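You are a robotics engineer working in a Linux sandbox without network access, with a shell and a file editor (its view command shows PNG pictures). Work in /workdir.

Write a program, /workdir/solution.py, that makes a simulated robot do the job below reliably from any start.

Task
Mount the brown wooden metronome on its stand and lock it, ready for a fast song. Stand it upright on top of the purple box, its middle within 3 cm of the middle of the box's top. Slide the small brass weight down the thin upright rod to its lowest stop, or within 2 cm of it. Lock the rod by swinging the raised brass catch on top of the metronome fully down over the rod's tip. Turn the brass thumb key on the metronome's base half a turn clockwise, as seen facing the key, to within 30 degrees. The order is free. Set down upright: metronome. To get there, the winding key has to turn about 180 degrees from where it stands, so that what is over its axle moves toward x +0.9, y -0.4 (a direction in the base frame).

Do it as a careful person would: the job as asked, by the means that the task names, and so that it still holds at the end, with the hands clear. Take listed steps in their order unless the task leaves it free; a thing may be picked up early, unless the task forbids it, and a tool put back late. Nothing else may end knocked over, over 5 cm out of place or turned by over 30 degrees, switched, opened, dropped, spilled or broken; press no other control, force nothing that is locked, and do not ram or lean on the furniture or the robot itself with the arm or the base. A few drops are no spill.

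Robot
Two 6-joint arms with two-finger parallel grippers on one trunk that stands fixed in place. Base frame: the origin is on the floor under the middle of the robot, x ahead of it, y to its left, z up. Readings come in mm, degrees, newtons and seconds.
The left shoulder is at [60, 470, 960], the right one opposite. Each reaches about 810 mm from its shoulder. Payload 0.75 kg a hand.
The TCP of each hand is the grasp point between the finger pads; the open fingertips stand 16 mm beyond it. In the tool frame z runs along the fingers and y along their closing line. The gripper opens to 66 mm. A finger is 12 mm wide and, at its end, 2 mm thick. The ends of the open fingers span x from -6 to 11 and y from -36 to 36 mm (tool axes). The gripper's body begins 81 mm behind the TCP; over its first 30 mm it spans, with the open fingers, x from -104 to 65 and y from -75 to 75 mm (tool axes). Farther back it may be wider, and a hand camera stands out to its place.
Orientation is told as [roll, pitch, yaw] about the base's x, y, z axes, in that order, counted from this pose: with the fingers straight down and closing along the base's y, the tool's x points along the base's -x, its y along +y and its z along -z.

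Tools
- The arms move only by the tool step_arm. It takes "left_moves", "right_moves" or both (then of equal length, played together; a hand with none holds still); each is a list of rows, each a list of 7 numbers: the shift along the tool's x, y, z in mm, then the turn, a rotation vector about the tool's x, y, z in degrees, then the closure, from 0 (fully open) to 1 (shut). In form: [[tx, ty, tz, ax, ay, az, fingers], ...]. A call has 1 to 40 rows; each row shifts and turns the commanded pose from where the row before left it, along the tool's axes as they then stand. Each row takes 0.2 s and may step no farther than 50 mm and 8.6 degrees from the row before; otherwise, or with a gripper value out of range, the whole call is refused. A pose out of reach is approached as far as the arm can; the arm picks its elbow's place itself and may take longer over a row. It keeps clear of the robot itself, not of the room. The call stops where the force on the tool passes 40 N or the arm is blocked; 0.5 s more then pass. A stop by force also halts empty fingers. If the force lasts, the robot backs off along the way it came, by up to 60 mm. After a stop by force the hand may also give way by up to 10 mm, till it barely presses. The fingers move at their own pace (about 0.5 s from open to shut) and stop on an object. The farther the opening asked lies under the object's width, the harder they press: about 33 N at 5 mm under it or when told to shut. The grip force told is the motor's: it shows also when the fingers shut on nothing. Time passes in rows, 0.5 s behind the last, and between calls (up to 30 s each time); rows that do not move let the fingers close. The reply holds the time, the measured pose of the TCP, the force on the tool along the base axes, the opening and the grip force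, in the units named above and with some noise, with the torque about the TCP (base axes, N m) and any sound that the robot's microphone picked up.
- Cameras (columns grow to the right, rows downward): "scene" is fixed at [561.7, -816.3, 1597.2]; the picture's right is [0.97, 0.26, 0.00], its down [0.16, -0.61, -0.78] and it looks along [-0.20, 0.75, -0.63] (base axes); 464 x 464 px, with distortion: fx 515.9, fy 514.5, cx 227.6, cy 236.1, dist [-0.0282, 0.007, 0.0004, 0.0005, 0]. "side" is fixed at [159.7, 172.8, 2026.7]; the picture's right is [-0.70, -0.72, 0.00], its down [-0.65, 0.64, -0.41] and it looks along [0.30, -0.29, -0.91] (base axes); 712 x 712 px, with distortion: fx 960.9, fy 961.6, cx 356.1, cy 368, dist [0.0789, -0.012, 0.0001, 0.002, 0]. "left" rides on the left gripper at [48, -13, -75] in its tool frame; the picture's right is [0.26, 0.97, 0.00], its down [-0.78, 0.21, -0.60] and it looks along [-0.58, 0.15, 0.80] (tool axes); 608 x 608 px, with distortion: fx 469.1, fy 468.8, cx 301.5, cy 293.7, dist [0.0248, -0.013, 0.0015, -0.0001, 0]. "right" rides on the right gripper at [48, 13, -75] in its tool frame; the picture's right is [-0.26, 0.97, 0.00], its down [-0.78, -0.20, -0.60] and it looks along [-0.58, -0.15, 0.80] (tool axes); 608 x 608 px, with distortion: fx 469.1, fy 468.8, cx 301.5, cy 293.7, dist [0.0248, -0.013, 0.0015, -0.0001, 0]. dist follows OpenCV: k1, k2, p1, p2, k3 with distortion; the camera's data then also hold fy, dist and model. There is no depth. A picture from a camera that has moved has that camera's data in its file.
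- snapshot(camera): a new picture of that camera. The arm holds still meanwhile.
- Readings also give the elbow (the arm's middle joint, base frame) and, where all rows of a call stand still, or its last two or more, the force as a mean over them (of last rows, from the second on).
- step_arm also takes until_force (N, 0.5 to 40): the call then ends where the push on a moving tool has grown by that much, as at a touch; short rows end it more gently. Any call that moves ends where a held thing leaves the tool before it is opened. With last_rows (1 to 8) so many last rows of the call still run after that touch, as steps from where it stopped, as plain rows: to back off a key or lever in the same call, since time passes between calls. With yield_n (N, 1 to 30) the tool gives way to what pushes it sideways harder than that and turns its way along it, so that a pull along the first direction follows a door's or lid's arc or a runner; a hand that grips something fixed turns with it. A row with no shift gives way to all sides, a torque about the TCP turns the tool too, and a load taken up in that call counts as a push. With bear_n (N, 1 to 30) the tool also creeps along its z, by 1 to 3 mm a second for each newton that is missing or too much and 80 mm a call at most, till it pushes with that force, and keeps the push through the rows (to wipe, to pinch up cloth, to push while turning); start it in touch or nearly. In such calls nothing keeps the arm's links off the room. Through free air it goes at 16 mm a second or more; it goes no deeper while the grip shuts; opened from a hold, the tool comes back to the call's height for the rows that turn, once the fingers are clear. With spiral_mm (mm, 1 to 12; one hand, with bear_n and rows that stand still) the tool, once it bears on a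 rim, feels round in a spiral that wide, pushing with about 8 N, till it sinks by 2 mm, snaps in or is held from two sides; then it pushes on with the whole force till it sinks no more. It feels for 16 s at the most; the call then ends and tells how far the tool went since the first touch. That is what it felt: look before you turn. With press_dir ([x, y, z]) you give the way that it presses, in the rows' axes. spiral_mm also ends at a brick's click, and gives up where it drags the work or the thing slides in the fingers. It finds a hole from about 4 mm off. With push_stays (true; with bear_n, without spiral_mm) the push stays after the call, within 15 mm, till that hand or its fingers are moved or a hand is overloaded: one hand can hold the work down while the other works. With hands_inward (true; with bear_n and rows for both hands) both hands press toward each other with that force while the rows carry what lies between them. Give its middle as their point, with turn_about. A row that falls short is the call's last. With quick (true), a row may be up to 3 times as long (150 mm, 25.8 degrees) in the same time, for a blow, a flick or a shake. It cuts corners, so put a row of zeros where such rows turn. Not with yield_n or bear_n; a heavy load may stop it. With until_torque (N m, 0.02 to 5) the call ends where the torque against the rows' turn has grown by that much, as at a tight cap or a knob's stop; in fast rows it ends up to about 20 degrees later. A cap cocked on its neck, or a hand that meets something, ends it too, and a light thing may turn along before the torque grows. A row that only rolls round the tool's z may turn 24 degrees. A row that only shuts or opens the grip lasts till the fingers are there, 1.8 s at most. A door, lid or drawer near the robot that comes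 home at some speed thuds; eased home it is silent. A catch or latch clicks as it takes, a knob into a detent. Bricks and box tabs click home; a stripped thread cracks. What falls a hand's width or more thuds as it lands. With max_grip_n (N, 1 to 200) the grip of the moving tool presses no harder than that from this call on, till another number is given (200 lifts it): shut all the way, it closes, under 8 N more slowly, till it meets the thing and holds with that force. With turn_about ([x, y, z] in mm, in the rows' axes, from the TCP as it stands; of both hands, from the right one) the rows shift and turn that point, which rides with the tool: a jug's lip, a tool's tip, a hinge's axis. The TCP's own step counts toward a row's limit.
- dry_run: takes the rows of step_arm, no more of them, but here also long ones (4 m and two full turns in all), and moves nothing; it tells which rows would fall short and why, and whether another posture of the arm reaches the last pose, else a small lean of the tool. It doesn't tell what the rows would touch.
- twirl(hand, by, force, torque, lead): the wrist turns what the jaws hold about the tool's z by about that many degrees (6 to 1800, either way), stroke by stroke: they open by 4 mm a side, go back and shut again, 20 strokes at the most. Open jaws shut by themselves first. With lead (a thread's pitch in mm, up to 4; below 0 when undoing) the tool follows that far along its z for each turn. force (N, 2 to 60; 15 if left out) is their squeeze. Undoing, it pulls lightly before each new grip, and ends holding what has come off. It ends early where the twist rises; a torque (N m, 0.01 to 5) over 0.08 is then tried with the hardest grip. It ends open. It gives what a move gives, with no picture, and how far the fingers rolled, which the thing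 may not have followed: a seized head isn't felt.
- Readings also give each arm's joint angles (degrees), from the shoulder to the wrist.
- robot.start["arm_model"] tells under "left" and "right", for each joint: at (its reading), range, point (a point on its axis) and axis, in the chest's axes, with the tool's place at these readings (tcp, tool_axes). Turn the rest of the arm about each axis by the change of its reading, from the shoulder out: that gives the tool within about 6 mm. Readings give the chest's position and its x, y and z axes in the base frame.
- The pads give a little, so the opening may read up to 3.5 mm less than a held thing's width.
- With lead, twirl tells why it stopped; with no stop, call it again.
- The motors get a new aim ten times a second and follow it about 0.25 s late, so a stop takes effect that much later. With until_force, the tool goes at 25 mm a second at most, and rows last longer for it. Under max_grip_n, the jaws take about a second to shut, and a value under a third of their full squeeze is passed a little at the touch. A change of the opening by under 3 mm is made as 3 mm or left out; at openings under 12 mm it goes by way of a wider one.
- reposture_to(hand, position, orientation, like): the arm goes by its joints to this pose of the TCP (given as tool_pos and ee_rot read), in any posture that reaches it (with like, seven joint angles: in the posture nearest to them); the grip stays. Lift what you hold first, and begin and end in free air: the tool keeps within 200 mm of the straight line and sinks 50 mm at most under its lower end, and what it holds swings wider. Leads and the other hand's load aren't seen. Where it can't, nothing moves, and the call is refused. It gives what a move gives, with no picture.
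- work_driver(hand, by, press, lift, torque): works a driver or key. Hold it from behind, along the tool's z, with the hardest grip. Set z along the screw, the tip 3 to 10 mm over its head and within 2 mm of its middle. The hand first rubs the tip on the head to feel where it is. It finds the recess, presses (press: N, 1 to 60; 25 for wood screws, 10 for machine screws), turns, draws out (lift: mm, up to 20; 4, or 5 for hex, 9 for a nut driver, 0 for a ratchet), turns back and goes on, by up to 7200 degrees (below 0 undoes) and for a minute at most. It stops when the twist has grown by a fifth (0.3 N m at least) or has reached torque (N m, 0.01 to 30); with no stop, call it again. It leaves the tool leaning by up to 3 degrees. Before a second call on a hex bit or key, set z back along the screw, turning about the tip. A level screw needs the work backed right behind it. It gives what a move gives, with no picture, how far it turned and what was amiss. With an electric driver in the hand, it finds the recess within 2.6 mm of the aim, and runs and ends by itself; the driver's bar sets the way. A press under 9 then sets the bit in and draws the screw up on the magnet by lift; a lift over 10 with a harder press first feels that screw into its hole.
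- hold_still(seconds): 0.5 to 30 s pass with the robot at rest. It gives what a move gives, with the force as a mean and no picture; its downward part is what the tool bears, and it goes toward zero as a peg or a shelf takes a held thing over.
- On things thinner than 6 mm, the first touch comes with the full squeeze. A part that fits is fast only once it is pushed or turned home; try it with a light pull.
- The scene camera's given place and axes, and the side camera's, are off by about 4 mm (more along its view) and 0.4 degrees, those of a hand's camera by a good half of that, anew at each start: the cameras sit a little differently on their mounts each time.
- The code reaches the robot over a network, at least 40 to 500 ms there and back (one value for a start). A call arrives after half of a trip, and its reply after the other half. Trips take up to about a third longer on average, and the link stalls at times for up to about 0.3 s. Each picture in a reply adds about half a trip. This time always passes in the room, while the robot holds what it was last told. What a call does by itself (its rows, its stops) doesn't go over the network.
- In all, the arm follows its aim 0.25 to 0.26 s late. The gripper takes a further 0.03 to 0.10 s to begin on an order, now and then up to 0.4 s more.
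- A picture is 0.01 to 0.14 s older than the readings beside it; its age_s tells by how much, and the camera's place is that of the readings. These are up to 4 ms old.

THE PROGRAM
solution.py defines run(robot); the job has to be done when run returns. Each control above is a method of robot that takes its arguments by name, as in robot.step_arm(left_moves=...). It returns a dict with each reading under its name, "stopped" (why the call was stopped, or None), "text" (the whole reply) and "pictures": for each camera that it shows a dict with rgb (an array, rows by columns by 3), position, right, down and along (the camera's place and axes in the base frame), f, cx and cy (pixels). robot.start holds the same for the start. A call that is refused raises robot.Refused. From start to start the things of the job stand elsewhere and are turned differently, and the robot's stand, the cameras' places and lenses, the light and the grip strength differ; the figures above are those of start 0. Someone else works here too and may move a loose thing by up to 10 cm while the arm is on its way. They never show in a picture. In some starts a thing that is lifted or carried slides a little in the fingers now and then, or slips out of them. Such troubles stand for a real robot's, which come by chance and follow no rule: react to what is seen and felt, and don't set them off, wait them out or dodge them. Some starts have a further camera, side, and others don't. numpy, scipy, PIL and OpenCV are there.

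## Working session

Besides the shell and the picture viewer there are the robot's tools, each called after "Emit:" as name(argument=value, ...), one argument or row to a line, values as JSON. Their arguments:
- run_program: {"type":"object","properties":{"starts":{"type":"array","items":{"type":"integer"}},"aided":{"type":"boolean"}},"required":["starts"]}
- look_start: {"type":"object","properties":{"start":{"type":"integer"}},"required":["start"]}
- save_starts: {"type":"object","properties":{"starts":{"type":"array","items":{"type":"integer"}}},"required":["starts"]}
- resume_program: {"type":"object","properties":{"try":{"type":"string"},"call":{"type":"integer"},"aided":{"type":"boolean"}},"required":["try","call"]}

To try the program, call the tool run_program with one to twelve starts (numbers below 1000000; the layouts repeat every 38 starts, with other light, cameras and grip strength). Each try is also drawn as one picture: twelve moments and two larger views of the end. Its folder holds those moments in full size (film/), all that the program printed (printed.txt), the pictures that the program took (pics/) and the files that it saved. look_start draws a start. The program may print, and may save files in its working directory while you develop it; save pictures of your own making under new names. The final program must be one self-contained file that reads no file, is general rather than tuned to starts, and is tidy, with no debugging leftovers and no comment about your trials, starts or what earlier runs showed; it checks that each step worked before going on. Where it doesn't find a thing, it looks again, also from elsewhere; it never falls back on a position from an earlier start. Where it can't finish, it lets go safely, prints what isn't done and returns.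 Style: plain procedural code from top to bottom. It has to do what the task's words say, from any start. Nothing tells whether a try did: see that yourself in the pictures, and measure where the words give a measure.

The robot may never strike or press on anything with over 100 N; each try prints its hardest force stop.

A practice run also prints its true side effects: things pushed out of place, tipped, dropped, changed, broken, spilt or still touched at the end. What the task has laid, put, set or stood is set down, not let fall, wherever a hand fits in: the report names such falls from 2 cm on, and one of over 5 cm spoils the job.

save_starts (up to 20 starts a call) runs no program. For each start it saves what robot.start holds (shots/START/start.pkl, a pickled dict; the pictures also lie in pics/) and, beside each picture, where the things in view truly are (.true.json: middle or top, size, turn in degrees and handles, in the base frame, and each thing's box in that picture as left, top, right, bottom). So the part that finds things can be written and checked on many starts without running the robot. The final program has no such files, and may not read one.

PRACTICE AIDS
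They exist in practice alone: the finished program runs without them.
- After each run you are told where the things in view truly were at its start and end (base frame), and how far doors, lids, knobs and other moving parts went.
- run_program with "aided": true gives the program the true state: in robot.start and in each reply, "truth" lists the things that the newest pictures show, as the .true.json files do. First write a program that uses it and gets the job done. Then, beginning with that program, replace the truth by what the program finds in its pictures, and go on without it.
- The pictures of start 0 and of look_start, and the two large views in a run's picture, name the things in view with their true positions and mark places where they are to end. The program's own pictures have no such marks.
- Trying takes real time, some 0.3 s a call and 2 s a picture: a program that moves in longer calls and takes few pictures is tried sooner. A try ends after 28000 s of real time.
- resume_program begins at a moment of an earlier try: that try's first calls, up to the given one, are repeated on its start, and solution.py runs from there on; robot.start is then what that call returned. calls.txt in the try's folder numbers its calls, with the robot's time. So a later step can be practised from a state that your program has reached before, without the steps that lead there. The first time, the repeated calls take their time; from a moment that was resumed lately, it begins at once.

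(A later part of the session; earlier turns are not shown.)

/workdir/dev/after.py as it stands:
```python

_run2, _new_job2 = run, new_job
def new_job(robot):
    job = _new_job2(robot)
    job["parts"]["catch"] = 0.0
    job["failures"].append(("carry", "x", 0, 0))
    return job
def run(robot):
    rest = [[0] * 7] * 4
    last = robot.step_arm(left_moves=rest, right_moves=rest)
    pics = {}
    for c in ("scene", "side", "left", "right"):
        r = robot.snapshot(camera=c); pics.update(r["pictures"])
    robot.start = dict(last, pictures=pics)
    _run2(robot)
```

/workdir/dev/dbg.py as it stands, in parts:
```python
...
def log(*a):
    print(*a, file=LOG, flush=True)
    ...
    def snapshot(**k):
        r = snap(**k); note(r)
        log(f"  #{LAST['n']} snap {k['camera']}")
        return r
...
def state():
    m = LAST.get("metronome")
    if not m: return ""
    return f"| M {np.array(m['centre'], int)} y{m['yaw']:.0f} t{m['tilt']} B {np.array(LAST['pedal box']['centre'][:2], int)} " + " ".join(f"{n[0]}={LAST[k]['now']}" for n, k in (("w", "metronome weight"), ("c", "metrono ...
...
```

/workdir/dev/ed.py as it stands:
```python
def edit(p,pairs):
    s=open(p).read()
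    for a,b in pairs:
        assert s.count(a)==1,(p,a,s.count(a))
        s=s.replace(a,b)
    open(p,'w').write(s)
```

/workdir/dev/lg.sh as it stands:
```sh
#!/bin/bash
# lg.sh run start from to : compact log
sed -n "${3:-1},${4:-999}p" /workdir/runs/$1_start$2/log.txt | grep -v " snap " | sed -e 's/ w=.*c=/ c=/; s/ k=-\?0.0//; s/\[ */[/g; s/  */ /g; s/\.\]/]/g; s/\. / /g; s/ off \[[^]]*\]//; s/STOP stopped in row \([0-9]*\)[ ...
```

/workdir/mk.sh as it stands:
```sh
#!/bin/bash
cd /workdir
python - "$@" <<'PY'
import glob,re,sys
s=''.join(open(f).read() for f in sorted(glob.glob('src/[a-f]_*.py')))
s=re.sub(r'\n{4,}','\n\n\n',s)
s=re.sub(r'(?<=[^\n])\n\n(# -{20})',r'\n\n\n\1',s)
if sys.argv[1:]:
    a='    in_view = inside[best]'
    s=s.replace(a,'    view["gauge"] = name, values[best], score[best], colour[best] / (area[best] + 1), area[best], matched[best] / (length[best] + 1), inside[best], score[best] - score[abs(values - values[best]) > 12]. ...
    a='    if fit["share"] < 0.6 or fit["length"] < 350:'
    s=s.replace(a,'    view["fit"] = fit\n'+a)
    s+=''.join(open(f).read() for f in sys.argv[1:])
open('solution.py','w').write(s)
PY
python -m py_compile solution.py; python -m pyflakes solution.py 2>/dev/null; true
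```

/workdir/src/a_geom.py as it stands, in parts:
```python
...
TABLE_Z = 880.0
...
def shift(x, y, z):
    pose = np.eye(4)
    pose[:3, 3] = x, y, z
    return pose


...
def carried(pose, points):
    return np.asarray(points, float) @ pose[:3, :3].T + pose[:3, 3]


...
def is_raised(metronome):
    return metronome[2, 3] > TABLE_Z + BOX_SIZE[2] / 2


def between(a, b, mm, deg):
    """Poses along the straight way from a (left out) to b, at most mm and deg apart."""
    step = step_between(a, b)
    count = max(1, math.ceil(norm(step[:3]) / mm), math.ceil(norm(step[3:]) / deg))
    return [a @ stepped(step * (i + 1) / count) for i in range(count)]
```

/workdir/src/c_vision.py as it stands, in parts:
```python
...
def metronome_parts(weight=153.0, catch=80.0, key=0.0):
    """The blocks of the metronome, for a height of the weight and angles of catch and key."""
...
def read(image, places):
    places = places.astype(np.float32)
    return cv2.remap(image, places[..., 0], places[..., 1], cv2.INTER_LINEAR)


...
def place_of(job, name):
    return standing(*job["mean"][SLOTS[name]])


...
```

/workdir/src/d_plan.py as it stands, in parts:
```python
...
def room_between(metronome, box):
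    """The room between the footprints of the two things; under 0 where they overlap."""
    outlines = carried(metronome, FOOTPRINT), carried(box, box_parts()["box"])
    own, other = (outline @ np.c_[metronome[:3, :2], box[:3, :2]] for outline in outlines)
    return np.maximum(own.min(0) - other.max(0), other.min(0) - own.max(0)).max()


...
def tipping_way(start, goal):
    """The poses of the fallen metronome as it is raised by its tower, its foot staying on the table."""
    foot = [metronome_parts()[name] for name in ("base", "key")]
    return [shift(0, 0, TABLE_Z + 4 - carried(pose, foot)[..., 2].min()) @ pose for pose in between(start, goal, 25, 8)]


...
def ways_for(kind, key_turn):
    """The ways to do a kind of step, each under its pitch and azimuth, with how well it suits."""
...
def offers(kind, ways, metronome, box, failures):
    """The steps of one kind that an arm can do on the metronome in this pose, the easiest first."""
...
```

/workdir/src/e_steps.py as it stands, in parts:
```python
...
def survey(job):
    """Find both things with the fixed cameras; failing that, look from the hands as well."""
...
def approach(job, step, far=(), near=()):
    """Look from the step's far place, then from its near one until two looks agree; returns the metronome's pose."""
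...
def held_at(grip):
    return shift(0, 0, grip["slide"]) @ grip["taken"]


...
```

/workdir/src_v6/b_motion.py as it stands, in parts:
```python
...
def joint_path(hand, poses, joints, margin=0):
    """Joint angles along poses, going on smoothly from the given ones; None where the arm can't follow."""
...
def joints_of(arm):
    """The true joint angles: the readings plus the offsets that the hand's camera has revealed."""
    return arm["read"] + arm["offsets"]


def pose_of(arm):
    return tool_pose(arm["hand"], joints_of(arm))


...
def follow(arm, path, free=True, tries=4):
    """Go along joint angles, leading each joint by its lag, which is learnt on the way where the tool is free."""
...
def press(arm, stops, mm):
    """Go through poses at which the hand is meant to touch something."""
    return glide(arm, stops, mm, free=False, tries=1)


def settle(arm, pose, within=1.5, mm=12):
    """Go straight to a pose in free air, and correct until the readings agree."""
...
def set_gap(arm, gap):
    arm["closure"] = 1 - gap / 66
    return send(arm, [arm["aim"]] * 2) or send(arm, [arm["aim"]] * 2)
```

View /workdir/runs/038_start244/film.png

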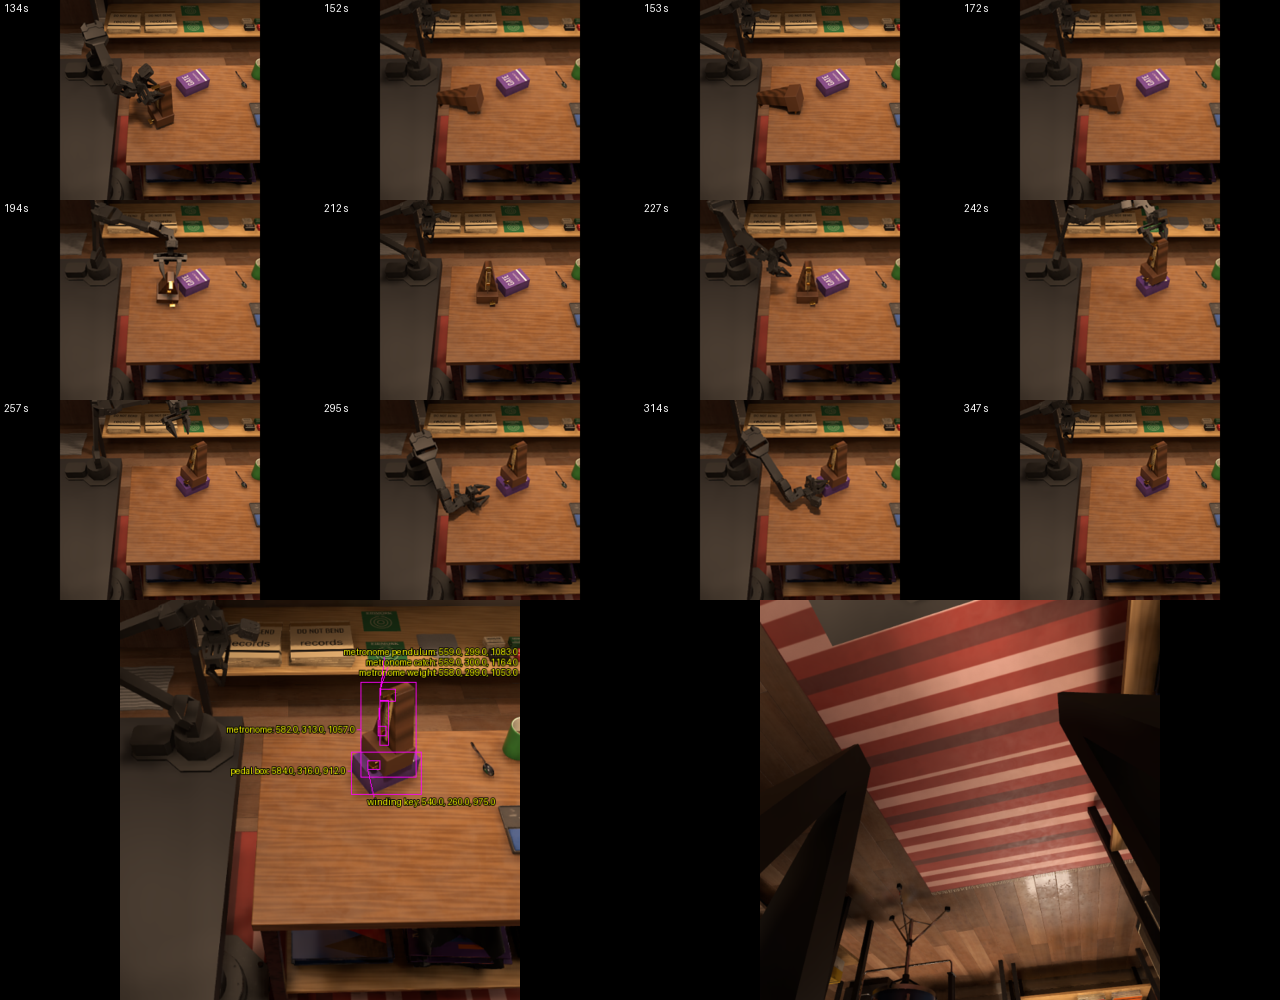

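```bash
cd /workdir; python - <<'EOF'
exec(open('dev/ed.py').read())
edit('src/d_plan.py',[('''as it is raised by its tower, its foot staying on the table."""
    foot = [metronome_parts()[name] for name in ("base", "key")]
    return [shift(0, 0, TABLE_Z + 4 - carried(pose, foot)[..., 2].min()) @ pose for pose in between(start, goal, 25, 8)]''',
'''as it is raised by its tower, its foot just clear of the table."""
    foot, poses = [metronome_parts()[name] for name in ("base", "key")], between(start, goal, 25, 8)
    return [shift(0, 0, TABLE_Z + 22 - carried(pose, foot)[..., 2].min()) @ pose for pose in poses]''')])
EOF
cat > dev/fall.py <<'EOF'

_glide, _new_job3, _bring = glide, new_job, bring
FALL = {}
def new_job(robot):
    FALL["rng"] = np.random.default_rng(int(np.asarray(robot.start["pictures"]["scene"]["rgb"]).sum()) + 1)
    FALL["job"] = _new_job3(robot)
    return FALL["job"]
def bring(job, arm, grip, goal):
    FALL["grip"] = grip if is_raised(goal) and "done" not in FALL else None
    ok = _bring(job, arm, grip, goal)
    FALL["grip"] = None
    return ok
def glide(arm, stops, mm=12, deg=4, free=True, tries=4):
    grip = FALL.get("grip")
    if grip is None or mm != 25 or (stops[-1] @ inv(held_at(grip)))[2, 3] < TABLE_Z + 70:
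        return _glide(arm, stops, mm, deg, free, tries)
    FALL["done"] = 1
    poses = [pose_of(arm)]
    for stop in stops:
        poses += between(poses[-1], stop, mm, deg)
    rooms = np.array([room_between(p @ inv(held_at(grip)), place_of(FALL["job"], "box")) for p in poses[1:]])
    want = FALL["rng"].uniform(-65, -5)
    k = int(np.argmax(rooms < want))
    log("PLAN DROP at room", round(rooms[k]), "of", rooms.round())
    path = joint_path(arm["hand"], poses[1:k + 2], joints_of(arm), -2)
    follow(arm, path)
    set_gap(arm, 66); set_gap(arm, 0)
    log("PLAN FELL", state())
    return False
EOF
./mk.sh dev/dbg.py dev/fall.py
```

```text
(no output)
```

Emit:
run_program(
  starts=[252,253,254,255,256,257,258,259],
  aided=true,
)

```text
start 252: the program ran to its end; ended at 323 s after 123 calls; force stops 0; side effects: none; picture: runs/039_start252/film.png
truly, at the start (base frame, mm): metronome middle [445.0, -59.0, 993.0], turned 109.0 degrees; pedal box middle [507.0, 227.0, 912.0], turned -176.0 degrees; metronome weight middle [471.0, -50.0, 1033.0], slid to 45.0 (shut 0.0, open 90.0); metronome catch middle [460.0, -54.0, 1119.0], turned to 80.0 degrees (shut 0.0, open 80.0); winding key middle [496.0, -15.0, 910.0], turned to -0.0 degrees (shut 0.0, open 360.0)
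truly, at the end (base frame, mm): metronome middle [497.0, 223.0, 1057.0], turned -152.0 degrees; pedal box middle [507.0, 227.0, 912.0], turned -176.0 degrees; metronome weight middle [484.0, 248.0, 1053.0], slid to -0.0 (shut 0.0, open 90.0); metronome catch middle [485.0, 247.0, 1164.0], turned to -0.0 degrees (shut 0.0, open 80.0); winding key middle [446.0, 267.0, 975.0], turned to 179.1 degrees (shut 0.0, open 360.0); metronome pendulum middle [484.0, 247.0, 1083.0], turned to 0.4 degrees (shut -28.0, open 28.0)
truly, parts that move: metronome weight slides from 0 (shut) to 90 (open) mm: 45 at the start, -0 to 45 on the way, -0 at the end; metronome catch turns from 0 (shut) to 80 (open) degrees: 80 at the start, -0 to 80 on the way, -0 at the end; winding key turns from 0 (shut) to 360 (open) degrees: -0 at the start, -0 to 179.1 on the way, 179.1 at the end; metronome pendulum turns from -28 (shut) to 28 (open) degrees: 0 at the start, -1.6 to 0.4 on the way, 0.4 at the end
The catch step did not work; looking again.
Done.

start 253: the program ran to its end; ended at 278 s after 134 calls; force stops 5, the hardest at 40 N; side effects: none; picture: runs/039_start253/film.png
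truly, at the start (base frame, mm): metronome middle [409.0, -66.0, 993.0], turned -42.0 degrees; pedal box middle [612.0, 41.0, 912.0], turned -12.0 degrees; metronome weight middle [390.0, -87.0, 1033.0], slid to 45.0 (shut 0.0, open 90.0); metronome catch middle [398.0, -78.0, 1119.0], turned to 80.0 degrees (shut 0.0, open 80.0); winding key middle [386.0, -129.0, 910.0], turned to -0.0 degrees (shut 0.0, open 360.0); metronome pendulum middle [391.0, -86.0, 1018.0], turned to 0.0 degrees (shut -28.0, open 28.0)
truly, at the end (base frame, mm): metronome middle [611.0, 42.0, 1057.0], turned -25.0 degrees; pedal box middle [612.0, 41.0, 912.0], turned -12.0 degrees; metronome weight middle [600.0, 17.0, 1053.0], slid to -0.0 (shut 0.0, open 90.0); metronome catch middle [600.0, 18.0, 1164.0], turned to -0.0 degrees (shut 0.0, open 80.0); winding key middle [608.0, -25.0, 975.0], turned to 184.9 degrees (shut 0.0, open 360.0)
truly, parts that move: metronome weight slides from 0 (shut) to 90 (open) mm: 45 at the start, -0 to 45 on the way, -0 at the end; metronome catch turns from 0 (shut) to 80 (open) degrees: 80 at the start, -0 to 80 on the way, -0 at the end; winding key turns from 0 (shut) to 360 (open) degrees: -0 at the start, -0 to 184.9 on the way, 184.9 at the end; metronome pendulum turns from -28 (shut) to 28 (open) degrees: 0 at the start, -0.4 to 1 on the way, 0.4 at the end
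Done.

start 254: the program ran to its end; ended at 331 s after 135 calls; force stops 0; side effects: none; picture: runs/039_start254/film.png
truly, at the start (base frame, mm): metronome middle [471.0, -83.0, 993.0], turned -9.0 degrees; pedal box middle [482.0, 84.0, 912.0], turned 7.0 degrees; metronome weight middle [467.0, -111.0, 1033.0], slid to 45.0 (shut 0.0, open 90.0); metronome catch middle [468.0, -99.0, 1119.0], turned to 80.0 degrees (shut 0.0, open 80.0); winding key middle [486.0, -149.0, 910.0], turned to -0.0 degrees (shut 0.0, open 360.0); metronome pendulum middle [467.0, -110.0, 1018.0], turned to 0.0 degrees (shut -28.0, open 28.0)
truly, at the end (base frame, mm): metronome middle [480.0, 78.0, 1058.0], turned -12.0 degrees; pedal box middle [482.0, 84.0, 912.0], turned 7.0 degrees; metronome weight middle [474.0, 50.0, 1053.0], slid to -0.0 (shut 0.0, open 90.0); metronome catch middle [474.0, 51.0, 1164.0], turned to -0.0 degrees (shut 0.0, open 80.0); winding key middle [491.0, 11.0, 975.0], turned to 145.2 degrees (shut 0.0, open 360.0)
truly, parts that move: metronome weight slides from 0 (shut) to 90 (open) mm: 45 at the start, -0 to 45 on the way, -0 at the end; metronome catch turns from 0 (shut) to 80 (open) degrees: 80 at the start, -0 to 80 on the way, -0 at the end; winding key turns from 0 (shut) to 360 (open) degrees: -0 at the start, -38.5 to 145.2 on the way, 145.2 at the end; metronome pendulum turns from -28 (shut) to 28 (open) degrees: 0 at the start, -0.4 to 0.4 on the way, 0.4 at the end
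The metronome slipped from the hand.
The carry step did not work; looking again.
The metronome has fallen over.
Done.

start 255: the program ran to its end; ended at 179 s after 59 calls; force stops 0; side effects: metronome tipped; metronome was dropped, not set down; picture: runs/039_start255/film.png
truly, at the start (base frame, mm): metronome middle [541.0, 50.0, 993.0], turned -39.0 degrees; pedal box middle [497.0, 204.0, 912.0], turned 91.0 degrees; metronome weight middle [523.0, 28.0, 1033.0], slid to 45.0 (shut 0.0, open 90.0); metronome catch middle [531.0, 37.0, 1119.0], turned to 80.0 degrees (shut 0.0, open 80.0); winding key middle [521.0, -14.0, 910.0], turned to -0.0 degrees (shut 0.0, open 360.0)
truly, at the end (base frame, mm): metronome middle [402.0, -161.0, 914.0], turned -39.0 degrees; pedal box middle [497.0, 204.0, 912.0], turned 91.0 degrees; metronome catch middle [354.0, -239.0, 851.0], turned to 0.7 degrees (shut 0.0, open 80.0); winding key middle [488.0, -103.0, 891.0], turned to -18.0 degrees (shut 0.0, open 360.0)
truly, parts that move: metronome weight slides from 0 (shut) to 90 (open) mm: 45 at the start, -0 to 45 on the way, -0 at the end; metronome catch turns from 0 (shut) to 80 (open) degrees: 80 at the start, -0 to 80 on the way, 0.7 at the end; winding key turns from 0 (shut) to 360 (open) degrees: -0 at the start, -18.5 to -0 on the way, -18 at the end; metronome pendulum turns from -28 (shut) to 28 (open) degrees: 0 at the start, 0 to 0.4 on the way, 0.4 at the end
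The metronome slipped from the hand.
The carry step did not work; looking again.
The metronome has fallen over.
Neither arm can reach what is left to do.
Not done: carry, weight, key

start 256: the program ran to its end; ended at 211 s after 99 calls; force stops 0; side effects: none; picture: runs/039_start256/film.png
truly, at the start (base frame, mm): metronome middle [373.0, 37.0, 993.0], turned -137.0 degrees; pedal box middle [677.0, 83.0, 912.0], turned 167.0 degrees; metronome weight middle [354.0, 58.0, 1033.0], slid to 45.0 (shut 0.0, open 90.0); metronome catch middle [362.0, 49.0, 1119.0], turned to 80.0 degrees (shut 0.0, open 80.0); winding key middle [312.0, 66.0, 910.0], turned to -0.0 degrees (shut 0.0, open 360.0); metronome pendulum middle [355.0, 57.0, 1018.0], turned to 0.0 degrees (shut -28.0, open 28.0)
truly, at the end (base frame, mm): metronome middle [676.0, 81.0, 1057.0], turned -109.0 degrees; pedal box middle [677.0, 83.0, 912.0], turned 167.0 degrees; metronome weight middle [649.0, 90.0, 1053.0], slid to -0.0 (shut 0.0, open 90.0); metronome catch middle [650.0, 90.0, 1164.0], turned to -0.0 degrees (shut 0.0, open 80.0); winding key middle [609.0, 78.0, 975.0], turned to 179.4 degrees (shut 0.0, open 360.0); metronome pendulum middle [650.0, 89.0, 1083.0], turned to 0.4 degrees (shut -28.0, open 28.0)
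truly, parts that move: metronome weight slides from 0 (shut) to 90 (open) mm: 45 at the start, -0 to 45 on the way, -0 at the end; metronome catch turns from 0 (shut) to 80 (open) degrees: 80 at the start, -0 to 80 on the way, -0 at the end; winding key turns from 0 (shut) to 360 (open) degrees: -0 at the start, -0 to 179.4 on the way, 179.4 at the end; metronome pendulum turns from -28 (shut) to 28 (open) degrees: 0 at the start, -0.4 to 0.4 on the way, 0.4 at the end
Done.

start 257: the program ran to its end; ended at 364 s after 163 calls; force stops 0; side effects: none; picture: runs/039_start257/film.png
truly, at the start (base frame, mm): metronome middle [515.0, -126.0, 993.0], turned -178.0 degrees; pedal box middle [502.0, 219.0, 912.0], turned 61.0 degrees; metronome weight middle [514.0, -98.0, 1033.0], slid to 45.0 (shut 0.0, open 90.0); metronome catch middle [514.0, -110.0, 1119.0], turned to 80.0 degrees (shut 0.0, open 80.0); winding key middle [488.0, -65.0, 910.0], turned to -0.0 degrees (shut 0.0, open 360.0)
truly, at the end (base frame, mm): metronome middle [502.0, 220.0, 1057.0], turned -91.0 degrees; pedal box middle [502.0, 219.0, 912.0], turned 61.0 degrees; metronome weight middle [474.0, 220.0, 1053.0], slid to -0.0 (shut 0.0, open 90.0); metronome catch middle [475.0, 221.0, 1164.0], turned to -0.0 degrees (shut 0.0, open 80.0); winding key middle [439.0, 196.0, 975.0], turned to 179.3 degrees (shut 0.0, open 360.0); metronome pendulum middle [475.0, 220.0, 1083.0], turned to 0.4 degrees (shut -28.0, open 28.0)
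truly, parts that move: metronome weight slides from 0 (shut) to 90 (open) mm: 45 at the start, -0 to 45 on the way, -0 at the end; metronome catch turns from 0 (shut) to 80 (open) degrees: 80 at the start, -0 to 80 on the way, -0 at the end; winding key turns from 0 (shut) to 360 (open) degrees: -0 at the start, -0 to 179.3 on the way, 179.3 at the end; metronome pendulum turns from -28 (shut) to 28 (open) degrees: 0 at the start, -0.4 to 0.4 on the way, 0.4 at the end
The metronome slipped from the hand.
The carry step did not work; looking again.
The metronome has fallen over.
Done.

start 258: the program ran to its end; ended at 485 s after 186 calls; force stops 0; side effects: none; picture: runs/039_start258/film.png
truly, at the start (base frame, mm): metronome middle [388.0, -33.0, 993.0], turned -67.0 degrees; pedal box middle [548.0, 168.0, 912.0], turned -131.0 degrees; metronome weight middle [362.0, -44.0, 1033.0], slid to 45.0 (shut 0.0, open 90.0); metronome catch middle [373.0, -39.0, 1119.0], turned to 80.0 degrees (shut 0.0, open 80.0); winding key middle [340.0, -80.0, 910.0], turned to -0.0 degrees (shut 0.0, open 360.0); metronome pendulum middle [363.0, -43.0, 1018.0], turned to 0.0 degrees (shut -28.0, open 28.0)
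truly, at the end (base frame, mm): metronome middle [542.0, 167.0, 1057.0], turned -89.0 degrees; pedal box middle [548.0, 168.0, 912.0], turned -131.0 degrees; metronome weight middle [515.0, 165.0, 1097.0], slid to 44.5 (shut 0.0, open 90.0); metronome catch middle [516.0, 166.0, 1172.0], turned to 26.6 degrees (shut 0.0, open 80.0); winding key middle [480.0, 141.0, 975.0], turned to 0.0 degrees (shut 0.0, open 360.0)
truly, parts that move: metronome weight slides from 0 (shut) to 90 (open) mm: 45 at the start, 44.5 to 45 on the way, 44.5 at the end; metronome catch turns from 0 (shut) to 80 (open) degrees: 80 at the start, -0 to 80 on the way, 26.6 at the end; winding key turns from 0 (shut) to 360 (open) degrees: -0 at the start, -0 to -0 on the way, 0 at the end; metronome pendulum turns from -28 (shut) to 28 (open) degrees: 0 at the start, 0 to 0.8 on the way, 0.8 at the end
The catch step did not work; looking again.
The catch step did not work; looking again.
The catch step did not work; looking again.
The catch step did not work; looking again.
The catch step did not work; looking again.
The catch step did not work; looking again.
The catch step did not work; looking again.
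The catch step did not work; looking again.
Not done: catch, weight, key

start 259: the program ran to its end; ended at 302 s after 125 calls; force stops 0; side effects: none; picture: runs/039_start259/film.png
truly, at the start (base frame, mm): metronome middle [505.0, -20.0, 993.0], turned 25.0 degrees; pedal box middle [550.0, 382.0, 912.0], turned -178.0 degrees; metronome weight middle [517.0, -45.0, 1033.0], slid to 45.0 (shut 0.0, open 90.0); metronome catch middle [512.0, -35.0, 1119.0], turned to 80.0 degrees (shut 0.0, open 80.0); winding key middle [554.0, -66.0, 910.0], turned to -0.0 degrees (shut 0.0, open 360.0)
truly, at the end (base frame, mm): metronome middle [552.0, 385.0, 1057.0], turned -79.0 degrees; pedal box middle [550.0, 382.0, 912.0], turned -178.0 degrees; metronome weight middle [525.0, 380.0, 1053.0], slid to -0.0 (shut 0.0, open 90.0); metronome catch middle [526.0, 380.0, 1164.0], turned to -0.0 degrees (shut 0.0, open 80.0); winding key middle [496.0, 349.0, 975.0], turned to 179.4 degrees (shut 0.0, open 360.0); metronome pendulum middle [526.0, 380.0, 1083.0], turned to 0.4 degrees (shut -28.0, open 28.0)
truly, parts that move: metronome weight slides from 0 (shut) to 90 (open) mm: 45 at the start, -0 to 45 on the way, -0 at the end; metronome catch turns from 0 (shut) to 80 (open) degrees: 80 at the start, -0 to 80 on the way, -0 at the end; winding key turns from 0 (shut) to 360 (open) degrees: -0 at the start, -0 to 179.4 on the way, 179.4 at the end; metronome pendulum turns from -28 (shut) to 28 (open) degrees: 0 at the start, -0.4 to 0.4 on the way, 0.4 at the end
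Done.
```

```bash
cd /workdir; python dev/sm.py '039*' | cut -c1-260; W=135 dev/lg.sh 039 258 1 150 | grep -v -E "^compare|^held|SURVEY" | sed -e 's/ B \[[^]]*\]//; s/ f=\[[^]]*\]//; s/ q=\[[^]]*\]//; s/ at \[[^]]*\]//' | head -75
```

```text
039_252 L24 123 off 11 z1057  t0 w=-0.0 c=-0.0 k=179.1 p=0.4 | S #39sl20 S
039_253 L25 134 off 1 z1057  t0 w=-0.0 c=-0.0 k=184.9 p=0.4 | S #40sl28 #47stop #48stop #49stop #50stop #51stop
039_254 L26 135 off 6 z1058  t0 w=-0.0 c=-0.0 k=145.2 p=0.4 | S #33M[ 13 -28 -12] #33sl0F S #51dz31.2 S #71sl5
039_255 L27 59 off 377 z914  t111 w=-0.0 c=0.7 k=-18.0 p=0.4 | S #25MOVED S #44sl0F S S S S
039_256 L28 99 off 2 z1057  t0 w=-0.0 c=-0.0 k=179.4 p=0.4 | S #56sl29.9
039_257 L29 163 off 1 z1057  t0 w=-0.0 c=-0.0 k=179.3 p=0.4 | S #31sl7.9 #59M[10 9 6] #59sl0F #60M[-10 -13 -7] #61M[ -41 -229 -127] S #76dz30.4 S #117sl4.4
039_258 L30 186 off 6 z1057  t0 w=44.5 c=26.6 k=0.0 p=0.8 | S #38sl26 S S S S S S S S
039_259 L31 125 off 4 z1057  t0 w=-0.0 c=-0.0 k=179.4 p=0.4 | S #82sl35.2
 #2 l 6r gap=66.0 z=1103 | M [388 -33 993] y-67 t0 c=80.0 p=0.0 
 #4 r 6r gap=66.0 z=1103 | M [388 -33 993] y-67 t0 c=80.0 p=0.0 
PLAN catch:r40@0(1.0) | M [388 -33 993] y-67 t0 c=80.0 p=0.0
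 #7 r 22r gap=66.0 z=1082 | M [388 -33 993] y-67 t0 c=80.0 p=0.0 
sight #8 0.89/2012 change [1.8 5.3 17.8 2.5 -6.4 3.1]
 #9 r 8r gap=66.0 z=1127 | M [388 -33 993] y-67 t0 c=80.0 p=0.0 
sight #10 0.79/1439 change [-0 1.3 -3.7 0.1 0.2 0.2]
gauge catch 64.0 true 80.0 [64 0.6 0.73 4944 0.58 1 0.06]
 #11 r 2r gap=5.5 z=1128 | M [388 -33 993] y-67 t0 c=80.0 p=0.0 
 #12 r 6r gap=5.5 z=1176 | M [388 -33 993] y-67 t0 c=80.0 p=0.0 
 #13 r 7r gap=5.5 z=1176 | M [388 -33 993] y-67 t0 c=80.0 p=0.0 
 #14 r 2r gap=5.5 z=1175 | M [388 -33 993] y-67 t0 c=80.0 p=0.0 
 #15 r 24r gap=5.5 z=1128 | M [388 -33 993] y-68 t0 c=-0.0 p=-0.0 heard: click
 #16 r 12r gap=5.5 z=1127 | M [388 -33 993] y-68 t0 c=-0.0 p=-0.0 
 #17 r 2r gap=66.0 z=1128 | M [388 -33 993] y-68 t0 c=-0.0 p=-0.0 
sight #18 0.87/1435 change [0 1.8 -2.3 -0.1 0.1 0.6]
 #19 r 6r gap=66.0 z=1087 | M [388 -33 993] y-68 t0 c=-0.0 p=-0.0 
PLAN carry:l10@-90->box[544 174]-81(0.6) weight:l30@0(1.0) key:l0@0(0.7) | M [388 -33 993] y-68 t0 c=-0.0 p=-0.0
 #20 r 22r gap=66.0 z=1105 | M [388 -33 993] y-68 t0 c=-0.0 p=-0.0 
 #21 l 35r gap=66.0 z=1008 | M [388 -33 993] y-68 t0 c=-0.0 p=-0.0 
sight #22 0.81/904 change [6.7 1.7 -7.4 2.7 1.1 -0.3]
 #23 l 8r gap=66.0 z=1039 | M [388 -33 993] y-68 t0 c=-0.0 p=-0.0 
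sight #24 0.84/1169 change [1.6 -1.1 0.4 0.1 -0.1 -0.2]
 #27 l 6r gap=66.0 z=1070 | M [388 -33 993] y-68 t0 c=-0.0 p=-0.0 
 #28 l 6r gap=66.0 z=1067 | M [388 -33 993] y-68 t0 c=-0.0 p=-0.0 
 #29 l 2r gap=54.8 z=1067 | M [388 -33 993] y-68 t0 c=-0.0 p=-0.0 
 #31 l 4r gap=54.8 z=1087 | M [390 -32 1012] y-67 t0 c=-0.0 p=-0.0 
 #33 l 6r gap=54.8 z=1108 | M [449 42 1031] y-73 t0 c=-0.0 p=0.2 
PLAN DROP at room -46 of [40 33 25 1 -23 -46 -70 -94 -117]
 #35 l 7r gap=54.8 z=1158 | M [507 117 1080] y-78 t0 c=-0.0 p=0.2 
 #36 l 2r gap=66.0 z=1162 | M [502 118 1058] y-77 t0 c=62.0 p=0.7 
 #37 l 2r gap=55.0 z=1163 | M [505 118 1059] y-77 t2 c=62.1 p=0.7 
PLAN FELL | M [505 118 1059] y-77 t2 c=62.1 p=0.7
 #39 l 4r gap=54.8 z=1184 | M [508 118 1079] y-77 t1 c=62.1 p=0.7 
 #41 l 5r gap=54.8 z=1187 | M [549 174 1081] y-82 t1 c=62.1 p=0.7 
 #45 l 8r gap=54.8 z=1162 | M [551 173 1058] y-81 t0 c=62.2 p=0.6 
 #46 l 5r gap=54.8 z=1161 | M [550 172 1057] y-81 t0 c=62.2 p=0.6 
 #47 l 2r gap=54.8 z=1162 | M [550 172 1057] y-81 t0 c=62.2 p=0.6 
set_down True dz 2.6
 #48 l 2r gap=65.8 z=1161 | M [550 172 1057] y-81 t0 c=62.2 p=0.6 
 #49 l 19r gap=65.8 z=1070 | M [550 172 1057] y-81 t0 c=62.2 p=0.6 
 #50 l 2r gap=65.8 z=1069 | M [550 172 1057] y-81 t0 c=62.2 p=0.6 
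sight #51 0.77/948 change [-8.9 -0.7 5 0.2 -0.9 0.4]
PLAN weight:l30@0(1.0) key:l0@0(0.7) | M [550 172 1057] y-81 t0 c=62.2 p=0.6
 #54 l 36r gap=65.8 z=1110 | M [550 172 1057] y-81 t0 c=62.2 p=0.6 
sight #55 0.78/1719 change [-6.1 3.6 3.4 0.5 -0.1 1 ]
gauge weight 152.0 true 152.6 [152 0.8 0.8 1716 0.82 1 0.89]
 #56 l 7r gap=65.8 z=1124 | M [550 172 1057] y-81 t0 c=62.2 p=0.6 
sight #57 0.81/1771 moved change [-3.8 4.3 0.4 0 -0.1 4.3]
gauge catch 68.0 true 62.2 [68 0.69 0.88 5130 0.54 1 0.05]
 #58 l 2r gap=65.8 z=1124 | M [550 172 1057] y-81 t0 c=62.2 p=0.6 
sight #59 0.84/1932 change [-0.5 0.5 0.1 0 -0.1 -0.1]
gauge catch 60.0 true 62.2 [60 0.67 0.86 5546 0.54 1 0.07]
 #60 l 6r gap=65.8 z=1109 | M [550 172 1057] y-81 t0 c=62.2 p=0.6 
PLAN catch:l30@-45(0.8) | M [550 172 1057] y-81 t0 c=62.2 p=0.6
 #61 l 13r gap=65.8 z=1131 | M [550 172 1057] y-81 t0 c=62.2 p=0.6 
sight #62 0.78/1608 moved change [2 -1.9 2.2 0.2 -0.2 -3.5]
 #63 l 8r gap=65.8 z=1182 | M [550 172 1057] y-81 t0 c=62.2 p=0.6 
sight #64 0.69/1127 change [1 -0.7 -0.1 -0 0 -0.3]
gauge catch 60.0 true 62.2 [60 0.69 0.78 4931 0.62 1 0.44]
 #65 l 2r gap=5.0 z=1183 | M [550 172 1057] y-81 t0 c=62.2 p=0.6 
 #66 l 7r gap=5.0 z=1238 | M [550 172 1057] y-81 t0 c=62.2 p=0.6 
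 #67 l 7r gap=5.0 z=1237 | M [550 172 1057] y-81 t0 c=62.2 p=0.6 
 #68 l 24r gap=5.0 z=1198 | M [546 171 1058] y-83 t1 c=26.0 p=0.7 
 #69 l 13r gap=5.0 z=1180 | M [547 170 1057] y-84 t0 c=26.6 p=0.7 
 #70 l 2r gap=66.0 z=1180 | M [547 170 1057] y-84 t0 c=26.6 p=0.7 
sight #71 0.70/1106 change [2.4 -3.5 -1.4 -0.2 0.1 -2.3]
gauge catch 28.0 true 26.6 [28 0.63 0.82 4624 0.59 0.88 0.4 ]
 #72 l 7r gap=66.0 z=1128 | M [547 170 1057] y-84 t0 c=26.6 p=0.7 
 #73 l 13r gap=66.0 z=1102 | M [547 170 1057] y-84 t0 c=26.6 p=0.7 
PLAN catch:l20@0(0.8) | M [547 170 1057] y-84 t0 c=26.6 p=0.7
 #76 l 22r gap=66.0 z=1101 | M [547 170 1057] y-84 t0 c=26.6 p=0.7 
sight #77 0.84/1479 change [-0.5 0.7 -0.6 -0.1 -0 1.7]
 #78 l 8r gap=66.0 z=1168 | M [547 170 1057] y-84 t0 c=26.6 p=0.7 
sight #79 0.73/1017 change [-0.4 -1.4 -0.8 -0.1 -0 0.4]
```

```bash
cd /workdir; sed -n '/DROP/,$p' runs/039_start252/log.txt | grep -E "^  #.*gap|^PLAN" | sed -e 's/^PLAN \([a-zA-Z]*[^ ]*\).*/[\1]/; s/^  \(#[0-9]*\).* t\([0-9]*\) B.* w=\([^ ]*\) c=\([^ ]*\) k=.* p=\([^ ]*\).*/\1 w\3 c\4 p\5/' | awk '{k=$2$3$4; if (k!=p || $0 ~ /\[/) printf "%s | ", $0; p=k}'; echo; echo; for f in runs/0[0-3]*/log.txt; do awk -v f=$f '/ c=/{match($0,/ c=[-0-9.]*/); c=substr($0,RSTART+3,RLENGTH-3)+0; match($0,/ p=[-0-9.]*/); p=substr($0,RSTART+3,RLENGTH-3); if (c<1 && !sh) sh=1; if (sh==1 && c>12) {printf "%s reopened c=%s p=%s; ", f,c,p; sh=2; o=1} if (sh==2 && c<1) {printf "closed again "; sh=1} if (c>23&&c<29&&lc>23&&lc<29&&!b) {printf "%s blocked p=%s; ",f,p; b=1;o=1} lc=c} END{if(o)print ""}' $f; done | sed 's/runs.//g; s/.log.txt//g'
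```

```text
[DROP] | #36 w44.9 c-0.0 p-0.3 | #37 w43.6 c40.2 p-1.6 | #38 w43.6 c40.7 p-0.7 | [FELL] | #40 w43.6 c43.0 p-0.7 | #42 w43.6 c43.1 p-0.7 | #46 w43.6 c43.4 p-0.8 | #48 w43.5 c43.4 p-0.8 | #49 w43.5 c43.2 p-0.7 | #50 w43.5 c43.1 p-0.7 | #51 w43.5 c44.9 p-0.5 | [weight:l30@0(1.0)] | #57 w43.5 c44.9 p-0.5 | [catch:l30@0(1.0)] | #62 w43.5 c44.9 p-0.5 | #72 w43.5 c39.3 p-0.5 | [catch:l20@0(0.9)] | #79 w43.5 c39.3 p-0.5 | #87 w43.5 c-0.0 p0.3 | [weight:l30@0(1.0)] | #92 w43.5 c-0.0 p0.3 | #99 w-0.0 c-0.0 p0.1 | #100 w-0.0 c-0.0 p0.2 | [key:l0@0(0.7)] | #103 w-0.0 c-0.0 p0.2 | #113 w-0.0 c-0.0 p0.4 | [weight:l30@0(1.0)] | #118 w-0.0 c-0.0 p0.4 | 

006_start15 blocked p=1.4; 
006_start26 blocked p=-0.5; 
006_start4 reopened c=20.3 p=0.3; 
008_start0 reopened c=80 p=1.3; 
008_start12 reopened c=80 p=-0.7; 
018_start167 reopened c=53.7 p=0.1; 
022_start144 reopened c=80 p=2.0; closed again 
039_start252 reopened c=40.2 p=-1.6; closed again 
039_start253 reopened c=53.5 p=1.0; closed again 
039_start258 reopened c=62 p=0.7; 039_start258 blocked p=0.7; 
```

```bash
cd /workdir; cat > dev/rod.py <<'EOF'

def _run(robot):
    job = new_job(robot); job["parts"]["catch"] = 27.0
    survey(job)
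    step = offers("weight", ways_for("weight", None), place_of(job, "metronome"), place_of(job, "box"), [])[0]
    arm, way = job["arms"][step["hand"]], step["way"]
    met = approach(job, step, far=["weight"], near=["catch"])
    def show(what):
        robot.hold_still(seconds=2)
        robot.snapshot(camera=arm["hand"]); robot.snapshot(camera="scene"); log("PLAN", what, state()[state().index("w="):])
    set_gap(arm, 12); settle(arm, met @ way[2]); glide(arm, [met @ way[3]], 6); show("straddled")
    def flicks(base):
        for dx in (9, -9, 12, -12, 15, -15):
            set_gap(arm, 12); glide(arm, [met @ shift(dx, 0, 0) @ base], 4); show(f"  aside {dx}")
            set_gap(arm, 50); show("let go")
            settle(arm, met @ base)
    for k in range(2):
        set_gap(arm, 0); show("pinched"); set_gap(arm, 16); show("opened")
    flicks(way[3])
    set_gap(arm, 12); press(arm, [met @ way[4]], 6); show("pushed")
    glide(arm, [met @ way[3]], 6); show("risen")
    flicks(way[3])
EOF
./mk.sh dev/dbg.py dev/after.py dev/rod.py
```

```text
(no output)
```

Emit:
resume_program(
  try="039_start258",
  call=73,
  aided=true,
)

```text
start 258: the program ran to its end; ended at 336 s after 167 calls; force stops 0; side effects: none; picture: runs/040_start258/film.png
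truly, at the start (base frame, mm): metronome middle [388.0, -33.0, 993.0], turned -67.0 degrees; pedal box middle [548.0, 168.0, 912.0], turned -131.0 degrees; metronome weight middle [362.0, -44.0, 1033.0], slid to 45.0 (shut 0.0, open 90.0); metronome catch middle [373.0, -39.0, 1119.0], turned to 80.0 degrees (shut 0.0, open 80.0); winding key middle [340.0, -80.0, 910.0], turned to -0.0 degrees (shut 0.0, open 360.0); metronome pendulum middle [363.0, -43.0, 1018.0], turned to 0.0 degrees (shut -28.0, open 28.0)
truly, at the end (base frame, mm): metronome middle [548.0, 168.0, 1057.0], turned -82.0 degrees; pedal box middle [549.0, 168.0, 912.0], turned -131.0 degrees; metronome weight middle [521.0, 162.0, 1053.0], slid to -0.0 (shut 0.0, open 90.0); metronome catch middle [522.0, 164.0, 1173.0], turned to 27.4 degrees (shut 0.0, open 80.0); winding key middle [490.0, 135.0, 975.0], turned to 0.0 degrees (shut 0.0, open 360.0); metronome pendulum middle [522.0, 162.0, 1083.0], turned to 1.8 degrees (shut -28.0, open 28.0)
truly, parts that move: metronome weight slides from 0 (shut) to 90 (open) mm: 45 at the start, -0 to 45 on the way, -0 at the end; metronome catch turns from 0 (shut) to 80 (open) degrees: 80 at the start, -0 to 80 on the way, 27.4 at the end; winding key turns from 0 (shut) to 360 (open) degrees: -0 at the start, -0 to -0 on the way, 0 at the end; metronome pendulum turns from -28 (shut) to 28 (open) degrees: 0 at the start, -7.3 to 4.6 on the way, 1.8 at the end
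```

```bash
cd /workdir; grep -h ^PLAN runs/040_start258/log.txt | sed 's/^PLAN //; s/ k=[-0-9.]*//' | tr '\n' '|'; ./mk.sh; cp final_v2.py.txt solution.py
```

```text
straddled w=44.6 c=26.6 p=0.7|pinched w=44.5 c=27.4 p=0.1|opened w=44.5 c=27.4 p=0.0|pinched w=44.5 c=27.4 p=-0.1|opened w=44.5 c=27.4 p=-0.2|  aside 9 w=44.5 c=27.3 p=1.3|let go w=44.5 c=27.3 p=1.3|  aside -9 w=44.5 c=27.3 p=-3.6|let go w=44.5 c=27.2 p=-1.0|  aside 12 w=44.4 c=27.2 p=2.3|let go w=44.4 c=27.2 p=1.7|  aside -12 w=44.4 c=27.1 p=-5.7|let go w=44.4 c=27.1 p=0.4|  aside 15 w=44.4 c=27.1 p=4.6|let go w=44.4 c=27.1 p=0.3|  aside -15 w=44.4 c=27.0 p=-7.2|let go w=44.4 c=27.0 p=1.3|pushed w=-0.0 c=26.9 p=-0.5|risen w=-0.0 c=26.9 p=-0.4|  aside 9 w=-0.0 c=26.9 p=0.8|let go w=-0.0 c=26.9 p=0.8|  aside -9 w=-0.0 c=26.8 p=-3.4|let go w=-0.0 c=26.8 p=-0.6|  aside 12 w=-0.0 c=26.8 p=3.0|let go w=-0.0 c=26.7 p=0.8|  aside -12 w=-0.0 c=26.7 p=-5.8|let go w=-0.0 c=26.7 p=0.9|  aside 15 w=-0.0 c=26.6 p=3.7|let go w=-0.0 c=26.6 p=2.0|  aside -15 w=-0.0 c=27.4 p=-7.3|let go w=-0.0 c=27.4 p=1.8|
```

```bash
cd /workdir; for s in 254 257 255; do W=170 dev/lg.sh 039 $s | sed -n '/FELL/,$p' | grep -v -E "^compare|^held" | sed -e 's/ B \[[^]]*\]//; s/ c=.*//; s/ at \[[^]]*\]//; s/ box 0.*up/ up/' | awk '/SURVEY/{on=1} on{print} /^set_down/{n=3} n&&n--==1{exit}' | grep -v -E "^ #.* gap=6[56]" | head -16; echo; done
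```

```text
SURVEY 0.2 metronome 0.84 [436 -230 880] 6 up [0.4 0.9 -0.1] | M [435 -244 925] y-20 t103
PLAN righting:r30@-180->tab[474 -91]75(0.8) from [462 -134 947] [0.36 0.93 -0.1 ] top [-0.26 -0.96] | M [435 -244 925] y-20 t103
sight #41 0.89/850 change [7.7 -13.2 -12.4 4.7 2.5 -2.5]
sight #43 0.94/578 moved change [-1.2 -2.6 -3.8 1.1 -1.3 1.5]
 #47 r 2r f=[-5 0 1] gap=46.8 z=915 q=[8 -3 136 69 30 55] | M [435 -244 925] y-20 t103
 #48 r 21r f=[-7 -18 -4] gap=38.2 z=1102 q=[61 25 66 -60 76 84] | M [485 -106 1002] y74 t10
 #49 r 9r f=[8 7 26] gap=38.2 z=1100 q=[61 24 70 -64 74 88] | M [488 -110 1000] y74 t8
 #50 r 11r f=[-3 -15 18] gap=38.2 z=1099 q=[60 24 71 -65 74 90] | M [488 -110 999] y74 t7
 #51 r 2r f=[3 5 10] gap=38.2 z=1099 q=[60 24 71 -66 74 90] | M [489 -111 999] y74 t6
set_down True dz 31.2

SURVEY 0.2 metronome 0.88 [448 -99 880] 151 up [0 -1 -0] | M [436 -103 923] y151 t92
PLAN righting:r30@0->tab[474 -51]-90(0.5) from [496 -12 926] [0 -1 -0.03] top [-0.48 -0.88] | M [436 -103 923] y151 t92
sight #67 0.85/1862 change [4 0.8 -2.7 1.2 -2 0.1]
sight #69 0.83/1842 change [-1 -0.1 -1 0.3 -0.7 0.1]
 #72 r 2r f=[-3 -4 5] gap=47.2 z=932 q=[33 7 113 30 36 136] | M [436 -102 923] y151 t92
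 #73 r 21r f=[15 24 4] gap=37.4 z=1095 q=[60 24 67 -54 64 79] | M [483 -47 997] y-91 t7
 #74 r 9r f=[10 15 24] gap=37.2 z=1093 q=[60 24 71 -59 60 83] | M [486 -47 996] y-90 t5
 #75 r 11r f=[9 12 26] gap=37.2 z=1092 q=[60 23 72 -61 60 84] | M [487 -47 996] y-90 t5
 #76 r 2r f=[4 5 9] gap=37.2 z=1093 q=[60 24 72 -61 60 85] | M [487 -46 996] y-90 t5
set_down True dz 30.4

SURVEY 0.2 metronome 0.54 [407 -149 880] -134 up [-1 0 -0.2] | M [402 -161 914] y-39 t111
SURVEY 2 metronome 0.37 [523 222 945] 30 up [0 0 1] | M [402 -161 914] y-39 t111
SURVEY 2 metronome 0.41 [556 -270 880] 88 up [0 0 1] | M [402 -161 914] y-39 t111
SURVEY 2 metronome 0.67 [770 -820 880] 95 up [1 0 -0.2] | M [402 -161 914] y-39 t111
PLAN [] from [761 -724 947] [0.97 0 -0.24] top [0.09 -0.97] | M [402 -161 914] y-39 t111
END | M [402 -161 914] y-39 t111
```

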